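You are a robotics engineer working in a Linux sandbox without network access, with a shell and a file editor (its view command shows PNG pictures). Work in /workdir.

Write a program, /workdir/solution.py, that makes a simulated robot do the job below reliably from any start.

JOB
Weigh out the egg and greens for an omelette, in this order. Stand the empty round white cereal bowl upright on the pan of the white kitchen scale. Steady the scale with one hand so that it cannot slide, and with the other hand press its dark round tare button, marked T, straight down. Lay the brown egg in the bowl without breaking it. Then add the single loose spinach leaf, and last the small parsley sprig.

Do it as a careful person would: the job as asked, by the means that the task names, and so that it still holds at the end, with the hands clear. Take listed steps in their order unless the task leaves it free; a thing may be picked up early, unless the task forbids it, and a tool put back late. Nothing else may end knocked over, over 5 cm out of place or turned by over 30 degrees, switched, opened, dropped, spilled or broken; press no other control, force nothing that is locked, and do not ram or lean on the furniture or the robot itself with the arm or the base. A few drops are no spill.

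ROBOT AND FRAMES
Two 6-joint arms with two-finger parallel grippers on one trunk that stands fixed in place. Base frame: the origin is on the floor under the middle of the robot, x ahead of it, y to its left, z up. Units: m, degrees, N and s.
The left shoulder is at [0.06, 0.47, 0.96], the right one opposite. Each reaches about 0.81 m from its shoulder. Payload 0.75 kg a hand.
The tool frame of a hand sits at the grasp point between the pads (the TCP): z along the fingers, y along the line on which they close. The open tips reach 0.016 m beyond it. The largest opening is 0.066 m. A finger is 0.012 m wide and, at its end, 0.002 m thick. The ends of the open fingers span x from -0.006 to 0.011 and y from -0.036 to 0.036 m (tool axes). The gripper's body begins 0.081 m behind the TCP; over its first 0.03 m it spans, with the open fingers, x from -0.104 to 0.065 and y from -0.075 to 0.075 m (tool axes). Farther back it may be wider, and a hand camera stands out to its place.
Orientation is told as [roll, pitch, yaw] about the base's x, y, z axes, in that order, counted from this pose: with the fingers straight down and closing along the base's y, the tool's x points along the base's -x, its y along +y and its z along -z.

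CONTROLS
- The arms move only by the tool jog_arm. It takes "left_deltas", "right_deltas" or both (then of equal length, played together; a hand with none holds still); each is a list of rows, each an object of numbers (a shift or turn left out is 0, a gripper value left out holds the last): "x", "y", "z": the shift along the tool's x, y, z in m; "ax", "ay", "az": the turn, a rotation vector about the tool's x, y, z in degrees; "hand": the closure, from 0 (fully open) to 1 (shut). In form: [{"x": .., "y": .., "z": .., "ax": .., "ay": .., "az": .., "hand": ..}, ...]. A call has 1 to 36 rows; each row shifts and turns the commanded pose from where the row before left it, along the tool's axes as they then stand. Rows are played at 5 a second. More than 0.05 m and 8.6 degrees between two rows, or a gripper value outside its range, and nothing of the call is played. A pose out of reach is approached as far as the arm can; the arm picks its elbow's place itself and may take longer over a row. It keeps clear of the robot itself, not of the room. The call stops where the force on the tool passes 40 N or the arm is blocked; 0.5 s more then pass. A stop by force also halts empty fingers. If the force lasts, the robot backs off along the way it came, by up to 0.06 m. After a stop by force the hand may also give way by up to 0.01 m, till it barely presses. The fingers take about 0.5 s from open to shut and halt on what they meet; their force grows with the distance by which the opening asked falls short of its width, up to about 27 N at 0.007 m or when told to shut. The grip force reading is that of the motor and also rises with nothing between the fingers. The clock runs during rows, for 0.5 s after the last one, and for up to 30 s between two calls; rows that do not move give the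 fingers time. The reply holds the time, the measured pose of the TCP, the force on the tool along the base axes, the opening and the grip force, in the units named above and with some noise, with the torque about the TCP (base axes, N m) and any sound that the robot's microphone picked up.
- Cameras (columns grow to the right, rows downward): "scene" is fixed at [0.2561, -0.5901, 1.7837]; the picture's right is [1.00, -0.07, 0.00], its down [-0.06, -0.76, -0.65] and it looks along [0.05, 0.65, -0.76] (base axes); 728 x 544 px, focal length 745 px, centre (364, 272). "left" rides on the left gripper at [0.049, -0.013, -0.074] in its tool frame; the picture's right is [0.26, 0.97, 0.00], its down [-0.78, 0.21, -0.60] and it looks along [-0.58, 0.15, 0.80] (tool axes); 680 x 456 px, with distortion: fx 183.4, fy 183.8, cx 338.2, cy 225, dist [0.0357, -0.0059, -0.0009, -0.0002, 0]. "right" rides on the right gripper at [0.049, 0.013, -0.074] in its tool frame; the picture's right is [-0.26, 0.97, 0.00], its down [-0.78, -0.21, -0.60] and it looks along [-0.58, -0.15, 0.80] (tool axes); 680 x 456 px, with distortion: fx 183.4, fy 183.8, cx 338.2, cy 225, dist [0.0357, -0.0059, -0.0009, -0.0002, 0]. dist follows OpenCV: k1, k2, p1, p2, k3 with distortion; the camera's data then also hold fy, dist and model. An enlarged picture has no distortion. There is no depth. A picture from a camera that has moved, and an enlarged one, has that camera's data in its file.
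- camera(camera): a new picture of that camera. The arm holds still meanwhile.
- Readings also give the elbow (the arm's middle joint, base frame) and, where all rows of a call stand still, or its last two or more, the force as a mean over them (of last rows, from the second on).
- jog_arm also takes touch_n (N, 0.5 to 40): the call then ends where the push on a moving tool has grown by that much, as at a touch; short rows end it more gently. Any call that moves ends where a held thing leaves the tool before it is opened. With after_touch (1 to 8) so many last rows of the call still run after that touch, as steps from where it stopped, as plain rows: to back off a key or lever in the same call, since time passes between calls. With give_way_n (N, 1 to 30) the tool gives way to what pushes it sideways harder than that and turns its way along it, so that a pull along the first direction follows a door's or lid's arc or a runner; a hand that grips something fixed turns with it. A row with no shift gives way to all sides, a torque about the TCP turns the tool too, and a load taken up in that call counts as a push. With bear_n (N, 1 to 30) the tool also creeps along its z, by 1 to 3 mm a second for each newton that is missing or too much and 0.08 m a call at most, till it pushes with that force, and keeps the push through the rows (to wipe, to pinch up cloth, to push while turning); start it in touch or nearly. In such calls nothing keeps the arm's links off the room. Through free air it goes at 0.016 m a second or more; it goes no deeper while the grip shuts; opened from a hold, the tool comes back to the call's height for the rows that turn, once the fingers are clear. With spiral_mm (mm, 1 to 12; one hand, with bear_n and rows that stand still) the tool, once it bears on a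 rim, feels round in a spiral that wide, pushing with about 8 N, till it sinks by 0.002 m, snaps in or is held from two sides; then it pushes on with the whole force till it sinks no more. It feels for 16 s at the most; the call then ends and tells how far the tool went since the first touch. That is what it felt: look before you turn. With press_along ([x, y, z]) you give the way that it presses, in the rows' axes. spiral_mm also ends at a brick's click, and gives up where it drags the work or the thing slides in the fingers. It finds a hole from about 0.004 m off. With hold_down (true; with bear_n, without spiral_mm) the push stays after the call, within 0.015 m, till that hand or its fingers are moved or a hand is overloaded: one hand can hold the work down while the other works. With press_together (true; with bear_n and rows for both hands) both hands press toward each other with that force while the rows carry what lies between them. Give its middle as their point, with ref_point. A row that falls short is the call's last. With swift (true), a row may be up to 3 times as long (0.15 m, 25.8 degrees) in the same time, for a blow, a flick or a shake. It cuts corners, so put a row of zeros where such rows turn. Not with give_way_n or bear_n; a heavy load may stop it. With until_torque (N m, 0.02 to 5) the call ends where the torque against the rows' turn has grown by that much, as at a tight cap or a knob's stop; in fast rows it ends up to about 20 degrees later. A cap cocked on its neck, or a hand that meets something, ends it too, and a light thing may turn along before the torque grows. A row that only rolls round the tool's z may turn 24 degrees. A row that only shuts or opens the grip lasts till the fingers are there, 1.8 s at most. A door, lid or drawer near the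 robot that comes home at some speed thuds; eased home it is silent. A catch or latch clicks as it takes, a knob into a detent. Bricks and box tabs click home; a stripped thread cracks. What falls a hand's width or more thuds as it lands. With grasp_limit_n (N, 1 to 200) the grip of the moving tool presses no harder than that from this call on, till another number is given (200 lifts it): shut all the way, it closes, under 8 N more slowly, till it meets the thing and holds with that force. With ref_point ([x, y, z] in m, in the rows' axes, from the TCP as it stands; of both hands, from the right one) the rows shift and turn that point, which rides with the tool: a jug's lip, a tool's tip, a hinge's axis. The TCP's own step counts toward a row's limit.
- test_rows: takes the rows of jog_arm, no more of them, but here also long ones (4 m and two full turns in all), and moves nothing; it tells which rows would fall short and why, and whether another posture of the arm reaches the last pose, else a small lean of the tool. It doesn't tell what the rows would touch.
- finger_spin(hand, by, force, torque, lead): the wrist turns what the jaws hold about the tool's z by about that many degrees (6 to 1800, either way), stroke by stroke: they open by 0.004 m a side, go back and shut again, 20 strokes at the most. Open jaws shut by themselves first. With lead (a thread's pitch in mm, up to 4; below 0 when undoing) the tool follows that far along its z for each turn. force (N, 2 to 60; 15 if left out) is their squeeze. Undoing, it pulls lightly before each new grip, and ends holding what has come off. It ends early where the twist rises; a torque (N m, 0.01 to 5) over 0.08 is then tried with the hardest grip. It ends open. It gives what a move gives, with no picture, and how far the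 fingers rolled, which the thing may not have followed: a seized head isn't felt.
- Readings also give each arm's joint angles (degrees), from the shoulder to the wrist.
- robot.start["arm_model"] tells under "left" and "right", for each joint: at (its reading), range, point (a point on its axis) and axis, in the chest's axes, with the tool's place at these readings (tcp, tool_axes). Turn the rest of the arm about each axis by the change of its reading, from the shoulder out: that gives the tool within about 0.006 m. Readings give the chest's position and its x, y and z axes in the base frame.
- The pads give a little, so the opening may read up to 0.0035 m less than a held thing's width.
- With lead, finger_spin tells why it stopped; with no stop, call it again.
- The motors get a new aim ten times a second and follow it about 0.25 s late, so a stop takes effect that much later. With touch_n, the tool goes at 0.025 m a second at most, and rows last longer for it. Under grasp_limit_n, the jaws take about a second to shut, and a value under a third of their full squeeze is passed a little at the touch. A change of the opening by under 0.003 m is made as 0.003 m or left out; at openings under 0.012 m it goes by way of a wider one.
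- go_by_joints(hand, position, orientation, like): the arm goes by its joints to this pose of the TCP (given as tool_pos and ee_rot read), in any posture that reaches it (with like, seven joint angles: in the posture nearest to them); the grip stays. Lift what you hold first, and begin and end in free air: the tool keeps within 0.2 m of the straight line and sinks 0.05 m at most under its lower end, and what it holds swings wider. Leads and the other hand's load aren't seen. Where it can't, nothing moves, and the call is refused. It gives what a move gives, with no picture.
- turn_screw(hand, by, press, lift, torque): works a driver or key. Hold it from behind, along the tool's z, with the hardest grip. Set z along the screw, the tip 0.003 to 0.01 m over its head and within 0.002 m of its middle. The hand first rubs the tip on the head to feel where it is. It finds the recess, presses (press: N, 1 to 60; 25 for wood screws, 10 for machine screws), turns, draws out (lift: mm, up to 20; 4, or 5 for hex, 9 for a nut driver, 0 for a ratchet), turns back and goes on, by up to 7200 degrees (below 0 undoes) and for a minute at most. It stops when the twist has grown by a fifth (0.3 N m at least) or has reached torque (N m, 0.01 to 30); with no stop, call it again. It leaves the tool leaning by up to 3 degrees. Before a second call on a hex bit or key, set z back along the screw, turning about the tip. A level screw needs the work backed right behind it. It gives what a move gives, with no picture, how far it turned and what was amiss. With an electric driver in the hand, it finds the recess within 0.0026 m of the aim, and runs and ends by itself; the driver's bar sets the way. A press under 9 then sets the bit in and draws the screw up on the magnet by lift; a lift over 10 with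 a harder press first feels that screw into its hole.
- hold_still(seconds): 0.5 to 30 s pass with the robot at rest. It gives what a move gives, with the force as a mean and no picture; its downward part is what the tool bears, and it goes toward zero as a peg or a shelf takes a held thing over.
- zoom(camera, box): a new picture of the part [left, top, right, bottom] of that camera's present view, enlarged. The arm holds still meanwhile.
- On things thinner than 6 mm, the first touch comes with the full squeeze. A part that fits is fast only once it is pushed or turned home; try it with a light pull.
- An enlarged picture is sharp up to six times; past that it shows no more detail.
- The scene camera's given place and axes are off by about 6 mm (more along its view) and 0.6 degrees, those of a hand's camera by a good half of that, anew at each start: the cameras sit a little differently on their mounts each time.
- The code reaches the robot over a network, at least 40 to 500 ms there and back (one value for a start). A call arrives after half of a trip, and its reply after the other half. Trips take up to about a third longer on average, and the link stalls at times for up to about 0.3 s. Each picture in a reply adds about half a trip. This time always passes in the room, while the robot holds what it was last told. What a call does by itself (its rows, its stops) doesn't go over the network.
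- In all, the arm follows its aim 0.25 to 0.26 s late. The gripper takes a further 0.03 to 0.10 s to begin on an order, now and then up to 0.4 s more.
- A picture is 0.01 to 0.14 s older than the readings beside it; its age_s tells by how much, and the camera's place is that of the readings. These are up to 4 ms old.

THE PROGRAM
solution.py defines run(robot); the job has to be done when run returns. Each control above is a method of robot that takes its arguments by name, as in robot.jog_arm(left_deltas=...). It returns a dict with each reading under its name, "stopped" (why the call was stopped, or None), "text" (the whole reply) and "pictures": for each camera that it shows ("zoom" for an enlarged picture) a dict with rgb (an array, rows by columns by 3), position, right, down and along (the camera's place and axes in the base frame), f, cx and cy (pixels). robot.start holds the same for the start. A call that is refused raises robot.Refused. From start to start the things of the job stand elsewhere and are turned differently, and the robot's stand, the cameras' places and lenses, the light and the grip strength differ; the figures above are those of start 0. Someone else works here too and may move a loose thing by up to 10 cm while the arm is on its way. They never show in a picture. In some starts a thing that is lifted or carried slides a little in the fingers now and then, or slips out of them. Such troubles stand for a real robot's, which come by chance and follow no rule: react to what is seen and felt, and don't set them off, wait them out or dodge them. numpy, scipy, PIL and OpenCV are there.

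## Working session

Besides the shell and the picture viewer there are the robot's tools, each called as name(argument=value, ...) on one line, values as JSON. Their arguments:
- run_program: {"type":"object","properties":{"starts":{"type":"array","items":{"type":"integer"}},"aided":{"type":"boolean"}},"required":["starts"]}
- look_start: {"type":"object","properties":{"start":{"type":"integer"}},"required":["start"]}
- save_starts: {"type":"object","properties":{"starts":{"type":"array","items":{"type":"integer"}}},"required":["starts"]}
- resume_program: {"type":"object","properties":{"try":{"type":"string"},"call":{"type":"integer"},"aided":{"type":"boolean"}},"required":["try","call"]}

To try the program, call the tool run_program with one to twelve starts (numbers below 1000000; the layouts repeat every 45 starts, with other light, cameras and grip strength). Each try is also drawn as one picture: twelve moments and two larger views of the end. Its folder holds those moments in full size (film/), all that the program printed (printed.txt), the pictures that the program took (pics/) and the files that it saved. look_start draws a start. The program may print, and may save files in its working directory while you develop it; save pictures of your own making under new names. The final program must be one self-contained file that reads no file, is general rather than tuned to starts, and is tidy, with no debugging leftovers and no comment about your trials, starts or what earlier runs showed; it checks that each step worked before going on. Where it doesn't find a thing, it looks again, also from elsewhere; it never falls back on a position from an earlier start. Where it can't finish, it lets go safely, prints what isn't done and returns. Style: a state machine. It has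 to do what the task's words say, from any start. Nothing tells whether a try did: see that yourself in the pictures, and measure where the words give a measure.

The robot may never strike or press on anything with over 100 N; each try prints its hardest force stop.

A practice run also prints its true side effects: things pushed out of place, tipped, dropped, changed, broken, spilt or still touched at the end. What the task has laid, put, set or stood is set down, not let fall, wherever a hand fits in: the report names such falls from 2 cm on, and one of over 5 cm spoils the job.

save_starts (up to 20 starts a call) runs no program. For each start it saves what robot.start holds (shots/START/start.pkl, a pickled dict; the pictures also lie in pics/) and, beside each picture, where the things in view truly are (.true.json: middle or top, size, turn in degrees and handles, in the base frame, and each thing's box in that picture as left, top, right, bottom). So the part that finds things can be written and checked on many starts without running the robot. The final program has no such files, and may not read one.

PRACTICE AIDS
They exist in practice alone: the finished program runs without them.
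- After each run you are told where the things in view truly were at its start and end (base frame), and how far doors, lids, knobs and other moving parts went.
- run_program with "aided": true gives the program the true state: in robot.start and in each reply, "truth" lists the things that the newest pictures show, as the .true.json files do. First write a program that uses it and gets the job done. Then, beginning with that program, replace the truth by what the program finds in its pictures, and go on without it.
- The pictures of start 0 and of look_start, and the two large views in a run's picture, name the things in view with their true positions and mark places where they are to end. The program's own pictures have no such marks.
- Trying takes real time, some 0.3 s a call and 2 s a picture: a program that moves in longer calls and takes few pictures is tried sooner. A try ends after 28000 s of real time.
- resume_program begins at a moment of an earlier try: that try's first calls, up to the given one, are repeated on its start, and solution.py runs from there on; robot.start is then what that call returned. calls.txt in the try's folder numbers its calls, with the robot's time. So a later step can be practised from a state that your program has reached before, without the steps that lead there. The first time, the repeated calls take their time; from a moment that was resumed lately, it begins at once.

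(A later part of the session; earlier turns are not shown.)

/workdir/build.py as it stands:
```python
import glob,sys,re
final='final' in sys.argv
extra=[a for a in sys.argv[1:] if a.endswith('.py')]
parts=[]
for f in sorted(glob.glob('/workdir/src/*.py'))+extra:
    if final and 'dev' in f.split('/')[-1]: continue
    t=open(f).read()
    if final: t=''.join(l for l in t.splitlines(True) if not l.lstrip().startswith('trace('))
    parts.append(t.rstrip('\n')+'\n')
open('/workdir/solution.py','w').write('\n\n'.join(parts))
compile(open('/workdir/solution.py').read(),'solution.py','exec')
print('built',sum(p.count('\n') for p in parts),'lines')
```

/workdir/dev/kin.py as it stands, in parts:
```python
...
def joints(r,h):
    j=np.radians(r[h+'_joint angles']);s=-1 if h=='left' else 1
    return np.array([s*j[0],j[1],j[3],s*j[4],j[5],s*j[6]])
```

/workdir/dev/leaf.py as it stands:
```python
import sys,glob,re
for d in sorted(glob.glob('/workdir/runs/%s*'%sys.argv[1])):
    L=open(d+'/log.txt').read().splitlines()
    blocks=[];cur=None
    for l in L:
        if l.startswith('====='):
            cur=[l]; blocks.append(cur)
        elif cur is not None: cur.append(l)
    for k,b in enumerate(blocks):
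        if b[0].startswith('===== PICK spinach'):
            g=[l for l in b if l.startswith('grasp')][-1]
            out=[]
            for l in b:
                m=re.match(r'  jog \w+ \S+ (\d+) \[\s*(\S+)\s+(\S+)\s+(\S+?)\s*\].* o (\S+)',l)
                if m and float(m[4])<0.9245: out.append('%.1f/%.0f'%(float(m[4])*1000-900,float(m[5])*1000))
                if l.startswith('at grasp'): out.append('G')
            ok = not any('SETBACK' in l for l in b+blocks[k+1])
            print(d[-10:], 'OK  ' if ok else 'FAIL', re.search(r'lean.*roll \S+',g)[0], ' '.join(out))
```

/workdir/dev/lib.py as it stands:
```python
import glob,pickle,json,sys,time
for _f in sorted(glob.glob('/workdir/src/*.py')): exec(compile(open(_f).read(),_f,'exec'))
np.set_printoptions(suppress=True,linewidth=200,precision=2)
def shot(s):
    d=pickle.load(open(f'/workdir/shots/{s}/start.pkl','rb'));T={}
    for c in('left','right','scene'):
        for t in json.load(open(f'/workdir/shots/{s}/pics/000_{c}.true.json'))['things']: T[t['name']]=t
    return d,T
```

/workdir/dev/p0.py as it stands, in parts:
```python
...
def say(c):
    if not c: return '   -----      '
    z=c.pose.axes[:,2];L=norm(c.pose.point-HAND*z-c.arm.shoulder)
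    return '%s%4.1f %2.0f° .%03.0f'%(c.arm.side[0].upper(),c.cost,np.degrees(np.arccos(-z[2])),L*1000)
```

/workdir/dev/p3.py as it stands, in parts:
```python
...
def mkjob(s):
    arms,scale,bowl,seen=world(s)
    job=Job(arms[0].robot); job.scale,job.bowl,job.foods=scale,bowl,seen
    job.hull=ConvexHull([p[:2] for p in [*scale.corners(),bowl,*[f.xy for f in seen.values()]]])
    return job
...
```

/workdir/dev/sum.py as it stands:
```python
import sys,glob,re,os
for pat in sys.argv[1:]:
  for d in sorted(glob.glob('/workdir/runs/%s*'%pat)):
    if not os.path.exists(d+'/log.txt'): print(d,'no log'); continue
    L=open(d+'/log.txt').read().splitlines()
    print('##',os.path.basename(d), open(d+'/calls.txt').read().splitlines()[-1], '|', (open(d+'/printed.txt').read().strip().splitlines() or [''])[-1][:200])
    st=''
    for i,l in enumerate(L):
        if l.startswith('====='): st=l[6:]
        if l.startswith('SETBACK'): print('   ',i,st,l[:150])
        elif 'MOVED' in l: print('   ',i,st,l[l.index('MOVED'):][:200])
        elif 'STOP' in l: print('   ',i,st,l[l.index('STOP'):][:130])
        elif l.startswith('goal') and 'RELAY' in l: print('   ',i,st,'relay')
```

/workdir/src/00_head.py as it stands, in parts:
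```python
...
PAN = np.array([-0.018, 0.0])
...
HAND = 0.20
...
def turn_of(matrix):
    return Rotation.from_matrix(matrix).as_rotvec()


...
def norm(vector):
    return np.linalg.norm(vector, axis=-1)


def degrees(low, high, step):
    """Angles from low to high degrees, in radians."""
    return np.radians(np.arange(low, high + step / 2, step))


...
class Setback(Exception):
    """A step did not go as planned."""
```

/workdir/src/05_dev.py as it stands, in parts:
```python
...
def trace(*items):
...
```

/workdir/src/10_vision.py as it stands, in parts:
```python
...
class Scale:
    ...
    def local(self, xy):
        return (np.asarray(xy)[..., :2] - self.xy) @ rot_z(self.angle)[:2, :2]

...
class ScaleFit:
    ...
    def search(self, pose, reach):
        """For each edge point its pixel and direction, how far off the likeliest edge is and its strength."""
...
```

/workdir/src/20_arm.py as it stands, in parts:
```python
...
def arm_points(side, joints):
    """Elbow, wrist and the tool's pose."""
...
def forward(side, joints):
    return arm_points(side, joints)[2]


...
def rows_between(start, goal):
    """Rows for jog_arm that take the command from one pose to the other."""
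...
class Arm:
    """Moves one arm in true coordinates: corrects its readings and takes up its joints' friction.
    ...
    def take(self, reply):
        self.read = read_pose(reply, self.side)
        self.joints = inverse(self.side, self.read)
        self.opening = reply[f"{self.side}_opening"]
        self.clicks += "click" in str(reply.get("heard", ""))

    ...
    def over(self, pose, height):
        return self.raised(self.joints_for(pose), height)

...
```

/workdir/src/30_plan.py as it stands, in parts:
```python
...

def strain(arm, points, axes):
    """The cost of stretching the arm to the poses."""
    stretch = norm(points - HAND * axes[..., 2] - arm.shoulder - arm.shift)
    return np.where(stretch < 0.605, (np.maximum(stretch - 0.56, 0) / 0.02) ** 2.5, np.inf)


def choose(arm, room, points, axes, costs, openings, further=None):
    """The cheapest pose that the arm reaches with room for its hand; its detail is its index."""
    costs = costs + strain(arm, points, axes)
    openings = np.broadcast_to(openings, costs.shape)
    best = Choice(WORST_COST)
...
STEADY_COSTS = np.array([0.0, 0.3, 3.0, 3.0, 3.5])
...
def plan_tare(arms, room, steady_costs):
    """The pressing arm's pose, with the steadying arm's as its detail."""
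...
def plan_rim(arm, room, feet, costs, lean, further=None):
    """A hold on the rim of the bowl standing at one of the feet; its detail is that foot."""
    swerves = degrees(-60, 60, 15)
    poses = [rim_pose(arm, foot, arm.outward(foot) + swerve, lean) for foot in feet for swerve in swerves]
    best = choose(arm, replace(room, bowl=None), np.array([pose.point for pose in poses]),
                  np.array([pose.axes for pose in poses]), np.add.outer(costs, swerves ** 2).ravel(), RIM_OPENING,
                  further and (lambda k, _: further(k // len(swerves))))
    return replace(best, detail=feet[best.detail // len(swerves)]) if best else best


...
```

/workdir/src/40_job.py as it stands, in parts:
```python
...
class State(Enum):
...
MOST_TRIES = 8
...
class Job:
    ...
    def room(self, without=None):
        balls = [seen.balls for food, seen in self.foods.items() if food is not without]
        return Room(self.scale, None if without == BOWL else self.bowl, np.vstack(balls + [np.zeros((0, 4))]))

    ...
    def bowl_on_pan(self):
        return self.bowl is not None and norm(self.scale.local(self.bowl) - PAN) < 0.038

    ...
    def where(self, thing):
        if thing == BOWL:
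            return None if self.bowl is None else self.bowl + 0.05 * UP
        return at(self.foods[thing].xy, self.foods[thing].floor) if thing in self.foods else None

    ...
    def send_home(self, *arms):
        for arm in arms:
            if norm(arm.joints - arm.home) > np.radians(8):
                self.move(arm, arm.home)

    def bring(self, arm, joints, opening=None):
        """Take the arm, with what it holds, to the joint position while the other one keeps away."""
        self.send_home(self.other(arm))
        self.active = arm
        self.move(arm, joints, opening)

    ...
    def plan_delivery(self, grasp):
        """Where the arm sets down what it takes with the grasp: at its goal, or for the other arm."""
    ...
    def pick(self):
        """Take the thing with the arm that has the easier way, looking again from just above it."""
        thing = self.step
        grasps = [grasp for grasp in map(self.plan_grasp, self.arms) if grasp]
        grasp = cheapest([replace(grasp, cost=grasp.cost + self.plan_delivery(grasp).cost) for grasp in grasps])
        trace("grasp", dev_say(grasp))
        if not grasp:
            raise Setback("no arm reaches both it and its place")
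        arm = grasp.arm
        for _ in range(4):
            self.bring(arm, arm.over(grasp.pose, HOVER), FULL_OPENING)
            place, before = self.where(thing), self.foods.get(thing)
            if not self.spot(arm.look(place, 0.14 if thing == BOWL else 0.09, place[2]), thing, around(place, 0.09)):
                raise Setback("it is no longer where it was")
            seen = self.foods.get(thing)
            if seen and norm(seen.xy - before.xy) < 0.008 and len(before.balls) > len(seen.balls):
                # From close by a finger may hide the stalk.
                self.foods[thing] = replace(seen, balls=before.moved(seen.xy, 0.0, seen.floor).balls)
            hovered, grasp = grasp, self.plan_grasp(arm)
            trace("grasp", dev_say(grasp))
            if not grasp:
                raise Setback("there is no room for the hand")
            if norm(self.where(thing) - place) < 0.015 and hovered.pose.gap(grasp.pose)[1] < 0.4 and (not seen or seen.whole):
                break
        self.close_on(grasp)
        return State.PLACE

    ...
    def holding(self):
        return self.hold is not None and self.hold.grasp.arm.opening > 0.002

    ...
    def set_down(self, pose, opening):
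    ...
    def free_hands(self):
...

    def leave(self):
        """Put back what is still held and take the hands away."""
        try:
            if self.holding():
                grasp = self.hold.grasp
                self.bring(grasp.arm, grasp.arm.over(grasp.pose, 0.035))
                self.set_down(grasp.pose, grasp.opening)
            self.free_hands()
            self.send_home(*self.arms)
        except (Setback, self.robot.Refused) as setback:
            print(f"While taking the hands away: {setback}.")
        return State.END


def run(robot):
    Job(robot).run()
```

```bash
cd /workdir; cat dev/p3.py; cat dev/p0.py
```

```text
exec(open('/workdir/dev/p0.py').read())
def mkjob(s):
    arms,scale,bowl,seen=world(s)
    job=Job(arms[0].robot); job.scale,job.bowl,job.foods=scale,bowl,seen
    job.hull=ConvexHull([p[:2] for p in [*scale.corners(),bowl,*[f.xy for f in seen.values()]]])
    return job
if __name__=='__main__':
  for s in map(int,sys.argv[1:]) if len(sys.argv)>1 else range(45):
    job=mkjob(s); t0=time.time()
    room=job.room(BOWL)
    b=cheapest([plan_bowl_on_pan(a,job.arms,room,job.foods.values()) for a in job.arms])
    if not b: print(s,'no bowl'); continue
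    job.bowl=b.detail
    p=plan_tare(job.arms,job.room(),STEADY_COSTS)
    print(s,'off',((job.scale.local(b.detail)-PAN)*1000).round(),'|',say(p)+' | '+say(p.detail)+' p%d'%p.detail.detail if p else 'NONE', '%.0fs'%(time.time()-t0))
exec(open('/workdir/dev/lib.py').read())
TRACE_FILE=''
class R: pass
def world(s):
    d,T=shot(s);r=R();r.start=d
    v=View(d['pictures']['scene'])
    scale=Scale(np.array(T['kitchen scale']['centre'][:2]),np.radians(T['kitchen scale']['yaw']-90))
    off=scale.xy-find_scale(v,WORK_AREA)[0].xy
    seen={}
    for f in FOODS:
        g=find_food(v,f,WORK_AREA);seen[f]=g.moved(g.xy+off,0,COUNTER)
    return (Arm(r,'left'),Arm(r,'right')),scale,at(T['cereal bowl']['centre'],COUNTER),seen
def say(c):
    if not c: return '   -----      '
    z=c.pose.axes[:,2];L=norm(c.pose.point-HAND*z-c.arm.shoulder)
    return '%s%4.1f %2.0f° .%03.0f'%(c.arm.side[0].upper(),c.cost,np.degrees(np.arccos(-z[2])),L*1000)
```

```bash
cd /workdir && cat > dev/e9.py <<'EOF'
def jac(side, q):
    p0 = forward(side, q); J = np.zeros((6, 6))
    for i in range(6):
        p = forward(side, q + 1e-5 * np.eye(6)[i])
        J[:, i] = np.r_[p.point - p0.point, turn_of(p.axes @ p0.axes.T)] / 1e-5
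    return J
def run(robot):
    arm = Arm(robot, "left")
    state = {"cmd": None}
    def go(goal, n=1, tag=""):
        start = state["cmd"]
        qs = np.linspace(start, goal, n + 1)
        rows = []
        for a, b in zip(qs, qs[1:]): rows += rows_between(forward("left", a), forward("left", b))
        r = robot.jog_arm(left_deltas=rows); arm.take(r)
        state["cmd"] = arm.joints.copy() if r["stopped"] else goal
        w = np.r_[r["left_wrist_force"], r["left_ft_torque"]]
        tau = jac("left", arm.joints).T @ w
        trace(tag, "z %.4f L %.3f F %2.0f" % (arm.read.point[2], norm(arm_points("left", arm.joints)[1] - arm.shoulder), norm(w[:3])), "lead", np.degrees(state["cmd"] - arm.joints)[[1, 2, 4]].round(2), "tau", tau[[1, 2, 4]].round(2), "STOP" if r["stopped"] else "")
    # sync command with measured by a touch stop is not available; take known lead
    state["cmd"] = arm.joints + np.radians([0.31 - 0.08, -1.31 + 0.77, 1.3, -0.53 - 0.26, -1.12 - 0.45, -0.1])
    S, E = np.eye(6)[1], np.eye(6)[2]
    go(state["cmd"] - np.radians(3) * S, 3, "up")
    for k in range(6): go(state["cmd"] - np.radians(0.3) * E, 1, "elbow-")
    for k in range(8): go(state["cmd"] + np.radians(0.3) * E, 1, "elbow+")
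    for k in range(8): go(state["cmd"] + np.radians(0.5) * S, 1, "sh+")
    for k in range(8): go(state["cmd"] - np.radians(0.5) * S, 1, "sh-")
    for k in range(6): go(state["cmd"] - np.radians(0.3) * E, 1, "elbow-")
    for k in range(8): go(state["cmd"] - np.radians(0.5) * S, 1, "sh-")
    for k in range(8): go(state["cmd"] + np.radians(0.5) * S, 1, "sh+")
    for k in range(4): go(state["cmd"], 1, "still")
EOF
python3 build.py dev/e9.py
```

```text
built 1905 lines
```

resume_program(try="022_start25", call=28, aided=true)

```text
start 25: the program ran to its end; ended at 112 s after 57 calls; force stops 6, the hardest at 40 N; side effects: cereal bowl is still touched; picture: runs/023_start25/film.png
truly, at the start (base frame, m): cereal bowl middle [0.469, 0.254, 0.934], turned 89.0 degrees; kitchen scale pan top [0.523, -0.072, 0.918], turned -176.0 degrees; kitchen scale middle [0.522, -0.054, 0.909], turned -176.0 degrees; kitchen scale tare button middle [0.461, 0.028, 0.919], slid to -0.0 (shut 0.0, open 0.002); egg middle [0.482, -0.309, 0.919], turned 10.0 degrees; spinach leaf middle [0.333, -0.195, 0.904], turned 130.0 degrees; parsley sprig middle [0.323, 0.177, 0.921], turned 172.0 degrees
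truly, at the end (base frame, m): cereal bowl middle [0.497, -0.074, 0.952], turned 62.0 degrees; kitchen scale pan top [0.523, -0.072, 0.918], turned -176.0 degrees; kitchen scale middle [0.522, -0.054, 0.909], turned -176.0 degrees; kitchen scale tare button middle [0.461, 0.028, 0.919], slid to -0.0 (shut 0.0, open 0.002); egg middle [0.482, -0.309, 0.919], turned 10.0 degrees; spinach leaf middle [0.333, -0.195, 0.904], turned 130.0 degrees; parsley sprig middle [0.323, 0.177, 0.921], turned 172.0 degrees; top right island drawer middle [0.527, -0.03, 0.779], slid to 0.0 (shut 0.0, open 0.475); second right island drawer middle [0.527, -0.03, 0.635], slid to 0.0 (shut 0.0, open 0.475); dial middle [0.87, -0.03, 0.948], turned to 0.0 degrees (shut 0.0, open 355.0); kitchen timer middle [0.87, -0.03, 0.917], turned -75.0 degrees
truly, parts that move: kitchen scale tare button slides from 0 (shut) to 2 (open) mm: -0 at the start, -0 to -0 on the way, -0 at the end; top right island drawer slides from 0 (shut) to 475 (open) mm: 0 at the start, 0 to 0 on the way, 0 at the end; dial turns from 0 (shut) to 355 (open) degrees: 0 at the start, 0 to 0 on the way, 0 at the end; second right island drawer slides from 0 (shut) to 475 (open) mm: 0 at the start, 0 to 0 on the way, 0 at the end
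```

```bash
cd /workdir && cat runs/023_start25/log.txt
```

```text
up z 0.9978 L 0.595 F  4 lead [0. 0. 0.] tau [1.02 1.36 1.26] STOP
elbow- z 0.9979 L 0.594 F 39 lead [ 0.04 -0.42  0.27] tau [7.59 9.89 7.6 ] 
elbow- z 0.9985 L 0.595 F  6 lead [0. 0. 0.] tau [2.4  2.12 1.19] STOP
elbow- z 0.9999 L 0.595 F  3 lead [0. 0. 0.] tau [1.43 1.53 1.26] STOP
elbow- z 0.9853 L 0.593 F 32 lead [-0.06 -2.82  1.88] tau [-1.65 -5.64 -5.62] 
elbow- z 0.9860 L 0.593 F 24 lead [ 0.13 -3.35  1.92] tau [7.86 7.61 4.48] 
elbow- z 0.9943 L 0.594 F 14 lead [ 0.15 -2.28  1.22] tau [ 0.14 -1.82 -2.11] 
elbow+ z 0.9926 L 0.594 F 22 lead [-0.02 -1.98  1.4 ] tau [-1.14 -3.87 -4.03] 
elbow+ z 0.9891 L 0.593 F 26 lead [ 0.02 -2.32  1.61] tau [-1.07 -4.38 -4.54] 
elbow+ z 0.9881 L 0.593 F 27 lead [ 0.05 -2.24  1.69] tau [-1.38 -4.64 -4.65] 
elbow+ z 0.9852 L 0.593 F 24 lead [ 0.07 -2.43  1.76] tau [-1.16 -4.25 -4.28] 
elbow+ z 0.9837 L 0.592 F 29 lead [ 0.18 -2.58  1.9 ] tau [-2.27 -5.57 -5.15] 
elbow+ z 0.9795 L 0.592 F 10 lead [ 0.06 -2.73  1.97] tau [ 2.11 -0.34 -1.68] 
elbow+ z 0.9792 L 0.591 F 16 lead [ 0.1  -2.49  1.69] tau [ 0.39 -2.22 -2.77] 
elbow+ z 0.9791 L 0.591 F 18 lead [ 0.11 -2.22  1.71] tau [-0.37 -3.   -3.28] 
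sh+ z 0.9786 L 0.591 F 17 lead [ 0.67 -2.33  1.36] tau [4.49 4.99 3.33] 
sh+ z 0.9787 L 0.591 F 30 lead [ 1.14 -2.25  1.31] tau [5.81 7.82 5.92] 
sh+ z 0.9760 L 0.591 F 30 lead [ 1.47 -2.42  1.44] tau [4.68 7.21 5.76] 
sh+ z 0.9720 L 0.591 F 20 lead [ 1.48 -2.17  1.28] tau [3.02 4.95 4.25] 
sh+ z 0.9704 L 0.591 F  5 lead [ 1.95 -2.44  1.69] tau [-2.31 -1.46 -0.14] 
sh+ z 0.9696 L 0.592 F  7 lead [ 2.06 -1.84  1.38] tau [-2.78 -0.7   0.93] 
sh+ z 0.9668 L 0.592 F 36 lead [ 2.21 -1.7   1.48] tau [1.31 6.11 6.34] 
sh+ z 0.9669 L 0.592 F 34 lead [ 2.8  -1.97  2.16] tau [-12.64 -11.49  -6.2 ] 
sh- z 0.9670 L 0.592 F 33 lead [ 2.22 -1.74  1.82] tau [2.39 6.13 5.67] 
sh- z 0.9669 L 0.593 F 35 lead [ 1.42 -1.23  1.7 ] tau [ -9.51 -10.31  -6.7 ] 
sh- z 0.9675 L 0.592 F 23 lead [ 1.12 -1.4   1.27] tau [-5.45 -6.36 -4.41] 
sh- z 0.9668 L 0.592 F 18 lead [ 0.68 -1.65  1.46] tau [3.19 4.11 2.78] 
sh- z 0.9668 L 0.592 F  4 lead [ 0.26 -1.83  1.66] tau [ 1.1  -0.11 -1.03] 
sh- z 0.9696 L 0.592 F  7 lead [0. 0. 0.] tau [-0.19  1.09  1.51] STOP
sh- z 0.9667 L 0.589 F 22 lead [ 0.57 -2.71  2.24] tau [-2.19 -4.88 -4.51] 
sh- z 0.9668 L 0.589 F 21 lead [ 0.12 -2.79  2.27] tau [-0.95 -4.14 -4.52] 
elbow- z 0.9672 L 0.589 F 39 lead [ 0.21 -3.13  2.01] tau [-4.75 -8.93 -7.52] 
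elbow- z 0.9693 L 0.590 F 25 lead [ 0.23 -3.02  1.38] tau [7.02 7.62 4.75] 
elbow- z 0.9693 L 0.589 F 30 lead [ 0.34 -3.61  1.97] tau [-1.96 -5.62 -5.12] 
elbow- z 0.9701 L 0.589 F  5 lead [ 0.36 -3.8   1.84] tau [2.98 1.43 0.19] 
elbow- z 0.9707 L 0.589 F 25 lead [ 0.42 -4.12  1.9 ] tau [7.84 7.97 4.71] 
elbow- z 0.9735 L 0.590 F 25 lead [ 0.38 -3.91  1.83] tau [7.82 8.02 4.9 ] 
sh- z 0.9741 L 0.590 F 10 lead [-0.18 -3.71  1.79] tau [ 3.16  0.61 -0.92] 
sh- z 0.9743 L 0.590 F 13 lead [-0.75 -3.55  1.81] tau [ 4.22  0.7  -1.62] 
sh- z 0.9765 L 0.589 F  4 lead [0. 0. 0.] tau [1.16 1.45 1.22] STOP
sh- z 0.9679 L 0.588 F 32 lead [-0.52 -1.51  1.13] tau [-2.57 -6.67 -6.13] 
sh- z 0.9689 L 0.587 F 28 lead [0. 0. 0.] tau [4.72 7.19 5.53] STOP
sh- z 0.9679 L 0.587 F 11 lead [-0.45 -0.4   0.85] tau [-0.85 -2.4  -2.26] 
sh- z 0.9677 L 0.587 F 36 lead [-0.98 -0.4   0.87] tau [-3.77 -7.99 -6.75] 
sh- z 0.9678 L 0.587 F 12 lead [-1.39 -0.51  0.8 ] tau [5.25 4.09 1.45] 
sh+ z 0.9678 L 0.587 F 32 lead [-0.97 -0.37  0.73] tau [-2.82 -6.66 -5.75] 
sh+ z 0.9676 L 0.587 F 10 lead [-0.42 -0.52  0.94] tau [3.21 3.01 1.37] 
sh+ z 0.9684 L 0.587 F 36 lead [ 0.07 -0.25  0.28] tau [6.04 9.2  6.92] 
sh+ z 0.9676 L 0.587 F 16 lead [ 0.56 -0.48  0.92] tau [1.43 3.28 2.7 ] 
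sh+ z 0.9676 L 0.587 F 19 lead [ 1.09 -0.54  0.95] tau [0.61 3.46 3.46] 
sh+ z 0.9665 L 0.587 F 32 lead [ 1.29 -0.15  0.65] tau [1.68 5.94 5.53] 
sh+ z 0.9662 L 0.587 F 19 lead [ 1.73 -0.15  0.91] tau [-9.14 -7.24 -3.  ] 
sh+ z 0.9662 L 0.587 F 13 lead [ 2.21 -0.1   0.89] tau [-7.29 -3.23  0.46] 
still z 0.9662 L 0.587 F 14 lead [ 2.18 -0.06  0.87] tau [-7.85 -3.67  0.23] 
still z 0.9662 L 0.587 F 13 lead [ 2.18 -0.06  0.87] tau [-7.14 -3.15  0.42] 
still z 0.9660 L 0.587 F 30 lead [ 2.2  -0.18  1.18] tau [-13.27 -11.2   -5.17] 
still z 0.9660 L 0.587 F 29 lead [ 2.3  -0.39  1.39] tau [-12.96 -10.74  -4.84] 
```

```bash
cd /workdir && cat > dev/fstat.py <<'EOF'
import sys,glob,re,numpy as np
rows=[]
for pat in sys.argv[1:]:
  for d in sorted(glob.glob('/workdir/runs/%s*'%pat)):
    try: L=open(d+'/log.txt').read().splitlines()
    except: continue
    st=''
    for l in L:
        if l.startswith('====='): st=l[6:]
        m=re.search(r'jog (\w+) .* L ([\d.]+) F (\d+) \S+ o ([\d.]+)',l)
        if m:
            bowl='bowl' in st and 0.004<float(m[4])<0.02 and not st.startswith('TARE')
            rows.append((bowl,float(m[2]),int(m[3]),'passed its limit' in l))
            if 'passed its limit' in l and '022_start25' not in d: print(d[-12:],st,m[2],bowl)
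rows=np.array(rows,float)
for b in (0,1):
  for lo,hi in ((0,.5),(.5,.55),(.55,.565),(.565,.575),(.575,.582),(.582,.59),(.59,.597),(.597,.61)):
    r=rows[(rows[:,0]==b)&(rows[:,1]>=lo)&(rows[:,1]<hi)]
    if len(r): print(b,lo,hi,len(r),'F50 %.0f F90 %.0f max %.0f'%tuple(np.percentile(r[:,2],[50,90,100])),'stops',int(r[:,3].sum()))
EOF
python3 dev/fstat.py 017 018 019 020 021 022
```

```text
/021_start13  0.440 False
0 0 0.5 3503 F50 10 F90 17 max 26 stops 1
0 0.5 0.55 830 F50 13 F90 23 max 37 stops 0
0 0.55 0.565 718 F50 17 F90 26 max 31 stops 0
0 0.565 0.575 755 F50 15 F90 28 max 35 stops 0
0 0.575 0.582 229 F50 16 F90 29 max 34 stops 0
0 0.582 0.59 130 F50 18 F90 31 max 38 stops 0
0 0.59 0.597 25 F50 19 F90 33 max 34 stops 0
0 0.597 0.61 11 F50 29 F90 35 max 36 stops 0
1 0 0.5 104 F50 9 F90 17 max 19 stops 0
1 0.5 0.55 82 F50 14 F90 24 max 32 stops 0
1 0.55 0.565 60 F50 12 F90 29 max 33 stops 0
1 0.565 0.575 19 F50 9 F90 31 max 32 stops 0
1 0.575 0.582 8 F50 10 F90 31 max 32 stops 0
1 0.582 0.59 26 F50 16 F90 34 max 37 stops 3
1 0.59 0.597 27 F50 20 F90 36 max 39 stops 6
```

```bash
cd /workdir && nproc && (for i in 0 1 2 3; do python3 dev/p3.py $(seq $i 4 44) > /tmp/p3_$i.txt 2>&1 & done; wait; cat /tmp/p3_?.txt | sort -n)
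```

```text
2
0 off [-0.  0.] | L 5.3 16° .581 | R 2.9 56° .563 p1 5s
1 off [ 3. 11.] | R 3.7 16° .573 | L 2.3 40° .509 p1 3s
2 off [ 5. 10.] | R 2.3  8° .511 | L 1.6 32° .494 p1 6s
3 off [  5. -10.] | R 5.1 16° .572 | L 3.7 24° .476 p3 7s
4 off [9. 6.] | R 2.4 12° .503 | L 1.6 32° .478 p1 6s
5 off [0. 0.] | R 2.8  4° .481 | L 2.6 40° .523 p1 5s
6 off [-0. -0.] | L 4.2 16° .564 | R 3.0 56° .562 p1 4s
7 off [-10.  -5.] | L 3.3 20° .569 | R 1.1 32° .563 p0 11s
8 off [-0.  0.] | R 2.9  4° .490 | L 2.7 48° .523 p1 4s
9 off [ 6. 10.] | R 2.8 12° .492 | L 2.1 40° .549 p1 6s
10 off [-0.  0.] | R 2.9  4° .490 | L 2.7 48° .523 p1 4s
11 off [-9. -6.] | L 9.0 40° .569 | R 1.7 40° .557 p0 21s
12 off [ 11. -19.] | R 3.6 24° .570 | L 1.1 32° .457 p0 5s
13 off [-10.   6.] | L 4.9  4° .565 | R 4.8 40° .503 p3 5s
14 off [10.  5.] | R 2.4 12° .515 | L 1.6 32° .486 p1 5s
15 off [ 3. 11.] | R 2.7  8° .515 | L 2.2 40° .568 p1 3s
16 off [ 2. 11.] | L 4.4  8° .522 | R 4.0 24° .539 p2 2s
17 off [ 2. 11.] | R 2.5  8° .527 | L 2.1 40° .347 p1 6s
18 off [-0. -0.] | L 3.9  4° .502 | R 3.6 24° .546 p2 3s
19 off [-0.  0.] | R 3.1  4° .456 | L 2.9 48° .563 p1 4s
20 off [-20. -10.] | L15.3 56° .586 | R 1.1 24° .565 p1 22s
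21 off [11. -0.] | R 2.9 12° .497 | L 2.2 48° .396 p0 6s
22 off [7. 9.] | R 2.6 12° .497 | L 1.9 40° .481 p1 7s
23 off [-11.  -3.] | R11.5 20° .591 | L 4.6 32° .498 p2 38s
24 off [  5. -10.] | R 2.6  4° .565 | L 2.4 48° .370 p1 4s
25 off [-5. 10.] | L 5.6 16° .571 | R 4.3 32° .559 p3 5s
26 off [ 10. -20.] | R 6.7 24° .570 | L 3.8 24° .554 p3 4s
27 off [  5. -10.] | R 1.7 12° .566 | L 1.1 32° .436 p0 2s
28 off [-0.  0.] | R 2.9  4° .490 | L 2.7 48° .523 p1 4s
29 off [ 7. -9.] | R 3.0  8° .560 | L 2.7 48° .564 p1 2s
30 off [ 0. -0.] | L 9.7 40° .574 | R 2.8 48° .570 p1 25s
31 off [-10.  -5.] | NONE 4s
32 off [ 0. -0.] | L 6.0 20° .573 | R 4.0 24° .416 p2 6s
33 off [-9.  6.] | L 9.1 36° .573 | R 3.3 56° .568 p1 10s
34 off [-9.  7.] | L 7.3 24° .583 | R 3.2 56° .566 p1 8s
35 off [0. 0.] | L 2.7 12° .571 | R 1.9 40° .445 p1 2s
36 off [8. 7.] | R 4.3 12° .520 | L 3.5 56° .563 p1 5s
37 off [-0.  0.] | R 2.9  4° .506 | L 2.7 48° .503 p1 7s
38 off [-0. -0.] | L 4.0  4° .555 | R 3.7 24° .353 p2 4s
39 off [ 5. 10.] | R 2.8 12° .531 | L 2.1 40° .546 p1 3s
40 off [0. 0.] | L 4.0  4° .553 | R 3.7 24° .439 p2 2s
41 off [-8. -7.] | L 7.6 36° .580 | R 1.0 32° .568 p0 19s
42 off [  5. -10.] | R 2.1 16° .565 | L 1.1 32° .423 p0 3s
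43 off [ 6. 10.] | R 2.8 12° .492 | L 2.1 40° .549 p1 3s
44 off [-10.  -4.] | L 7.2 28° .571 | R 3.8 48° .572 p0 8s
```

```bash
cd /workdir && python3 - <<'EOF'
import re
p='src/30_plan.py'; t=open(p).read()
t=t.replace('''def strain(arm, points, axes):
    """The cost of stretching the arm to the poses."""
    stretch = norm(points - HAND * axes[..., 2] - arm.shoulder - arm.shift)
    return np.where(stretch < 0.605, (np.maximum(stretch - 0.56, 0) / 0.02) ** 2.5, np.inf)


def choose(arm, room, points, axes, costs, openings, further=None):
    """The cheapest pose that the arm reaches with room for its hand; its detail is its index."""
    costs = costs + strain(arm, points, axes)
''','''def strain(arm, points, axes, laden=False):
    """The cost of stretching the arm to the poses."""
    stretch = norm(points - HAND * axes[..., 2] - arm.shoulder - arm.shift)
    easy, unit, most = (0.555, 0.011, 0.587) if laden else (0.56, 0.02, 0.605)
    return np.where(stretch < most, (np.maximum(stretch - easy, 0) / unit) ** 2.5, np.inf)


def choose(arm, room, points, axes, costs, openings, further=None, laden=False):
    """The cheapest pose that the arm reaches with room for its hand; its detail is its index."""
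    costs = costs + strain(arm, points, axes, laden)
''')
t=t.replace('''                  further and (lambda k, _: further(k // len(swerves))))''','''                  further and (lambda k, _: further(k // len(swerves))), laden=True)''')
open(p,'w').write(t)
EOF
cat dev/lib.py; python3 build.py
cat > dev/p6.py <<'EOF'
src=open('/workdir/dev/p3.py').read().split("if __name__")[0]
exec(src)
def bowl_plan(job):
    out=''
    for hop in range(3):
        grasps=[g for g in map(job.plan_grasp,job.arms) if g]
        opts=[(g,job.plan_delivery(g)) for g in grasps]
        if not opts: return out+' NO GRASP',False
        g,d=min(opts,key=lambda o:o[0].cost+o[1].cost)
        if not d: return out+' NO DELIVERY',False
        job.bowl=d.detail
        out+=' | %s > %s'%(say(g),say(d))
        if job.bowl_on_pan(): return out+' off %s'%((job.scale.local(d.detail)-PAN)*1000).round(),True
        out+=' relay %s'%d.detail.round(3)
    return out+' LOOP',False
if __name__=='__main__':
  for s in map(int,sys.argv[1:]) if len(sys.argv)>1 else range(45):
    job=mkjob(s); t0=time.time()
    out,ok=bowl_plan(job); t1=time.time()
    p=plan_tare(job.arms,job.room(),STEADY_COSTS) if ok else None
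    print(s,out,'%.0fs'%(t1-t0),'|| tare',say(p) if p else 'NONE',flush=True)
EOF
(for i in 0 1; do python3 dev/p6.py $(seq $i 2 44) > /tmp/p6_$i.txt 2>&1 & done; wait; cat /tmp/p6_?.txt | sort -n)
```

```text
import glob,pickle,json,sys,time
for _f in sorted(glob.glob('/workdir/src/*.py')): exec(compile(open(_f).read(),_f,'exec'))
np.set_printoptions(suppress=True,linewidth=200,precision=2)
def shot(s):
    d=pickle.load(open(f'/workdir/shots/{s}/start.pkl','rb'));T={}
    for c in('left','right','scene'):
        for t in json.load(open(f'/workdir/shots/{s}/pics/000_{c}.true.json'))['things']: T[t['name']]=t
    return d,T
built 1875 lines
0  | L 0.0 16° .338 > L 2.3 22° .445 off [-0.  0.] 2s || tare L 5.3 16° .581
1  | L 0.0 16° .355 > L 0.5 22° .527 off [ 3. 11.] 0s || tare R 3.7 16° .573
2  | L 0.0 16° .338 > L 0.7 22° .527 off [ 5. 10.] 1s || tare R 2.3  8° .511
3  | L 0.0 16° .298 > L 1.4 22° .503 off [  5. -10.] 1s || tare R 5.1 16° .572
4  | L 0.0 16° .382 > L 0.7 22° .507 off [9. 6.] 1s || tare R 2.4 12° .503
5  | L 0.0 16° .416 > L 0.3 22° .559 off [0. 0.] 0s || tare R 2.8  4° .481
6  | L 0.0 16° .315 > L 1.2 22° .440 off [-0. -0.] 1s || tare L 4.2 16° .564
7  | L 0.0 16° .264 > L 2.1 22° .481 off [-10.  -5.] 2s || tare L 3.3 20° .569
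8  | L 0.0 16° .287 > L 0.3 22° .560 off [-0.  0.] 0s || tare R 2.9  4° .490
9  | L 0.0 16° .330 > L 6.3 22° .570 off [ 19. -11.] 1s || tare R 2.8 12° .492
10  | L 0.0 16° .409 > L 0.3 22° .560 off [-0.  0.] 0s || tare R 2.9  4° .490
11  | L 0.0 16° .418 > L 7.6 22° .538 off [-9. -6.] 10s || tare L 9.0 40° .569
12  | L 0.0 16° .326 > L 1.9 22° .519 off [ 11. -19.] 1s || tare R 3.6 24° .570
13  | L 0.0 16° .395 > L 0.2 22° .557 off [-10.   6.] 0s || tare L 4.9  4° .565
14  | L 0.0 16° .285 > L 0.8 22° .514 off [10.  5.] 1s || tare R 2.4 12° .515
15  | L 0.0 16° .448 > L 6.6 22° .554 relay [ 0.5  -0.03  0.92] | R 0.0 16° .541 > R 0.6 22° .501 off [ 3. 11.] 2s || tare R 2.7  8° .515
16  | L 0.0 16° .373 > L 0.4 22° .491 off [ 2. 11.] 0s || tare L 4.4  8° .522
17  | L 0.0 16° .396 > L 0.7 22° .447 off [ 2. 11.] 1s || tare R 2.5  8° .527
18  | L 0.0 16° .305 > L 0.7 22° .497 off [-0. -0.] 1s || tare L 3.9  4° .502
19  | L 0.0 16° .334 > L 6.2 22° .386 relay [0.35 0.08 0.9 ] | R 0.0 16° .531 > R 0.2 22° .446 off [-0.  0.] 1s || tare R 3.1  4° .456
20  | L 0.0 16° .440 > L19.4 22° .460 relay [0.42 0.04 0.9 ] | R 0.0 16° .532 > R13.4 22° .418 off [-20. -10.] 36s || tare L15.3 56° .586
21  | L 0.0 16° .385 > L 0.7 22° .517 off [11. -0.] 1s || tare R 2.9 12° .497
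22  | L 0.0 16° .319 > L 2.4 22° .566 off [11. -1.] 1s || tare R 2.6 12° .497
23  | L 0.0 16° .370 > L 7.9 22° .558 off [-11.  -3.] 17s || tare R11.5 20° .591
24  | L 0.0 16° .359 > L 0.2 22° .480 off [  5. -10.] 0s || tare R 2.6  4° .565
25  | L 0.0 16° .386 > L 7.2 22° .556 relay [ 0.48 -0.04  0.92] | R 0.0 16° .521 > R 1.2 22° .496 off [-5. 10.] 3s || tare L 5.6 16° .571
26  | L 0.0 16° .331 > L 8.9 22° .544 relay [ 0.5  -0.01  0.92] | R 0.0 16° .551 > R 2.9 22° .512 off [ 10. -20.] 4s || tare R 6.7 24° .570
27  | L 0.0 16° .396 > L 0.7 22° .513 off [  5. -10.] 0s || tare R 1.7 12° .566
28  | L 0.0 16° .409 > L 0.3 22° .560 off [-0.  0.] 0s || tare R 2.9  4° .490
29  | L 0.0 16° .409 > L 0.3 22° .553 off [ 7. -9.] 0s || tare R 3.0  8° .560
30  | L 0.0 16° .404 > L 8.9 22° .567 off [-8.  8.] 9s || tare L 8.6 40° .574
31  | L 0.0 16° .447 > L28.8 22° .507 relay [0.5  0.04 0.9 ] | R 5.0 16° .576 > R20.0 22° .507 off [-10.  -5.] 11s || tare NONE
32  | L 0.0 16° .341 > L 6.4 22° .394 relay [0.36 0.08 0.9 ] | R 0.0 16° .537 > R 0.4 22° .440 off [ 0. -0.] 0s || tare L 6.0 20° .573
33  | L 0.0 16° .324 > L 5.8 22° .509 off [-9.  6.] 2s || tare L 9.1 36° .573
34  | L 0.0 16° .338 > L 4.1 22° .499 off [-9.  7.] 2s || tare L 7.3 24° .583
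35  | L 0.0 16° .382 > L 0.8 22° .471 off [0. 0.] 0s || tare L 2.7 12° .571
36  | L 0.0 16° .438 > L 7.4 22° .468 relay [0.46 0.05 0.9 ] | R 0.2 16° .560 > R 1.0 22° .526 off [8. 7.] 4s || tare R 4.3 12° .520
37  | L 0.0 16° .349 > L 0.4 22° .553 off [-0.  0.] 1s || tare R 2.9  4° .506
38  | L 0.0 16° .427 > L 0.2 22° .549 off [-0. -0.] 0s || tare L 4.0  4° .555
39  | L 0.0 16° .396 > L 7.3 22° .569 off [ 19. -11.] 1s || tare R 2.9 12° .531
40  | L 0.0 16° .382 > L 0.3 22° .541 off [0. 0.] 0s || tare L 4.0  4° .553
41  | L 0.0 16° .265 > L 6.5 22° .503 off [-8. -7.] 10s || tare L 7.6 36° .580
42  | L 0.0 16° .358 > L 0.9 22° .491 off [  5. -10.] 0s || tare R 2.1 16° .565
43  | L 0.0 16° .379 > L 6.3 22° .570 off [ 19. -11.] 1s || tare R 3.2 12° .492
44  | L 0.0 16° .396 > L 3.5 22° .519 off [-10.  -4.] 2s || tare L 7.2 28° .571
```

```bash
cd /workdir && python3 - <<'EOF'
p='src/40_job.py'; t=open(p).read()
old='''            if not grasp:
                raise Setback("there is no room for the hand")
'''
new='''            if not grasp:
                self.tries[thing] += 1
                return State.PICK if self.tries[thing] < MOST_TRIES else State.LEAVE
'''
assert old in t; t=t.replace(old,new)
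old=t[t.index("    def leave(self):"):t.index("def run(robot):")]
new='''    def leave(self):
        """Put back what is still held and take the hands away."""
        for _ in range(MOST_TRIES):
            try:
                if self.holding():
                    grasp = self.hold.grasp
                    self.bring(grasp.arm, grasp.arm.over(grasp.pose, 0.035))
                    self.set_down(grasp.pose, grasp.opening)
                self.free_hands()
                self.send_home(*self.arms)
                break
            except (Setback, self.robot.Refused) as setback:
                print(f"While taking the hands away: {setback}.")
        return State.END


'''
t=t.replace(old,new)
open(p,'w').write(t)
EOF
python3 build.py; python3 dev/sum.py 022_start12; python3 dev/leaf.py 022_start12; grep -n "spinach" runs/022_start12/log.txt | cut -c1-170 | head -50
```

```text
built 1878 lines
## 022_start12 302 486.3 s jog_arm | All done.
    185 PLACE egg relay
    309 PLACE spinach leaf relay
    363 PICK spinach leaf STOP stopped in row 5 (left hand): the held thing left the tool; the commanded pose is now the measured one | [0.394, -0.056, 0.90
    364 PICK spinach leaf SETBACK the left arm was stopped in row 5 (left hand): the held thing left the tool
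    407 PICK spinach leaf STOP stopped in row 1 (left hand): the held thing left the tool; the commanded pose is now the measured one | [0.393, -0.061, 0.90
    408 PICK spinach leaf SETBACK the left arm was stopped in row 1 (left hand): the held thing left the tool
    453 PICK spinach leaf STOP stopped in row 3 (left hand): the held thing left the tool; the commanded pose is now the measured one | [0.394, -0.065, 0.90
    454 PICK spinach leaf SETBACK the left arm was stopped in row 3 (left hand): the held thing left the tool
    571 PLACE parsley sprig MOVED spinach leaf [0.538, 0.068, 0.947]->[0.54, 0.064, 0.947]
    573 PLACE parsley sprig MOVED spinach leaf [0.54, 0.064, 0.947]->[0.536, 0.06, 0.941]
22_start12 OK   lean 0 L 0.461 roll -6 22.6/62 17.6/62 15.5/62 15.4/62 15.5/62 G 15.3/62 15.3/41 15.2/41 15.2/41 15.3/41 15.2/41 15.2/41 15.4/41 15.5/41 15.5/41 18.3/41
22_start12 FAIL lean 23 L 0.563 roll 11 18.7/63 18.0/63 18.0/63 18.0/63 G 18.0/63 18.0/40 18.1/40 19.0/38 19.3/38
22_start12 FAIL lean 23 L 0.563 roll 8 22.6/62 22.2/62 18.9/62 18.8/62 18.7/62 G 18.8/62 20.7/30
22_start12 FAIL lean 23 L 0.569 roll 6 24.3/63 23.7/63 19.2/63 19.2/63 19.1/63 19.1/63 18.9/63 G 19.0/63 18.3/39 18.6/39 18.6/39 18.6/39 19.1/38 19.7/38
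22_start12 OK   lean 23 L 0.570 roll 3 22.5/63 18.1/63 18.1/63 18.0/63 G 18.0/63 18.0/41 18.1/41 18.1/41 18.0/41 18.0/41 18.0/41 18.1/41 18.5/41 19.8/41
5:food spinach leaf (array([ 0.3653, -0.1605]), 47, np.float64(0.062), np.float64(0.039), True, 0.9)
41:food spinach leaf (array([ 0.3653, -0.1604]), 47, np.float64(0.062), np.float64(0.039), True, 0.9)
267:===== LOOK spinach leaf
274:food spinach leaf (array([ 0.3629, -0.1598]), 51, np.float64(0.052), np.float64(0.041), True, 0.9)
275:===== PICK spinach leaf
280:food spinach leaf (array([ 0.3611, -0.1616]), 51, np.float64(0.05), np.float64(0.04), True, 0.9)
309:===== PLACE spinach leaf
330:===== LOOK spinach leaf
335:food spinach leaf (array([ 0.3942, -0.0543]), 117, np.float64(0.053), np.float64(0.041), True, 0.9)
336:===== PICK spinach leaf
343:food spinach leaf (array([ 0.392 , -0.0517]), 115, np.float64(0.059), np.float64(0.04), True, 0.9)
366:===== RECOVER spinach leaf
375:===== NEXT spinach leaf
376:===== LOOK spinach leaf
383:food spinach leaf (array([ 0.3922, -0.0567]), 118, np.float64(0.053), np.float64(0.041), True, 0.9)
384:===== PICK spinach leaf
391:food spinach leaf (array([ 0.3906, -0.0544]), 115, np.float64(0.058), np.float64(0.04), True, 0.9)
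410:===== RECOVER spinach leaf
413:===== NEXT spinach leaf
414:===== LOOK spinach leaf
421:food spinach leaf (array([ 0.3923, -0.0616]), 121, np.float64(0.053), np.float64(0.041), True, 0.9)
422:===== PICK spinach leaf
429:food spinach leaf (array([ 0.3905, -0.0594]), 119, np.float64(0.058), np.float64(0.04), True, 0.9)
456:===== RECOVER spinach leaf
462:===== NEXT spinach leaf
463:===== LOOK spinach leaf
470:food spinach leaf (array([ 0.3917, -0.0659]), 121, np.float64(0.053), np.float64(0.041), True, 0.9)
471:===== PICK spinach leaf
478:food spinach leaf (array([ 0.3894, -0.0631]), 120, np.float64(0.059), np.float64(0.04), True, 0.9)
508:===== PLACE spinach leaf
525:===== LOOK spinach leaf
531:food spinach leaf (array([0.5443, 0.0619]), 117, np.float64(0.061), np.float64(0.023), True, np.float64(0.934))
533:===== NEXT spinach leaf
572:  jog left 469.9000 1 [0.5456 0.0885 0.9915] L 0.579 F 20 -3.1000 o 0.0310   | [0.537, 0.065, 0.989] tilt 25 MOVED spinach leaf [0.538, 0.068, 0.947]->[0.54, 0.064, 0
574:  jog left 471.6000 1 [0.546  0.0884 0.9861] L 0.579 F 25 -4.7000 o 0.0307   | [0.538, 0.065, 0.983] tilt 23 MOVED spinach leaf [0.54, 0.064, 0.947]->[0.536, 0.06, 0.
```

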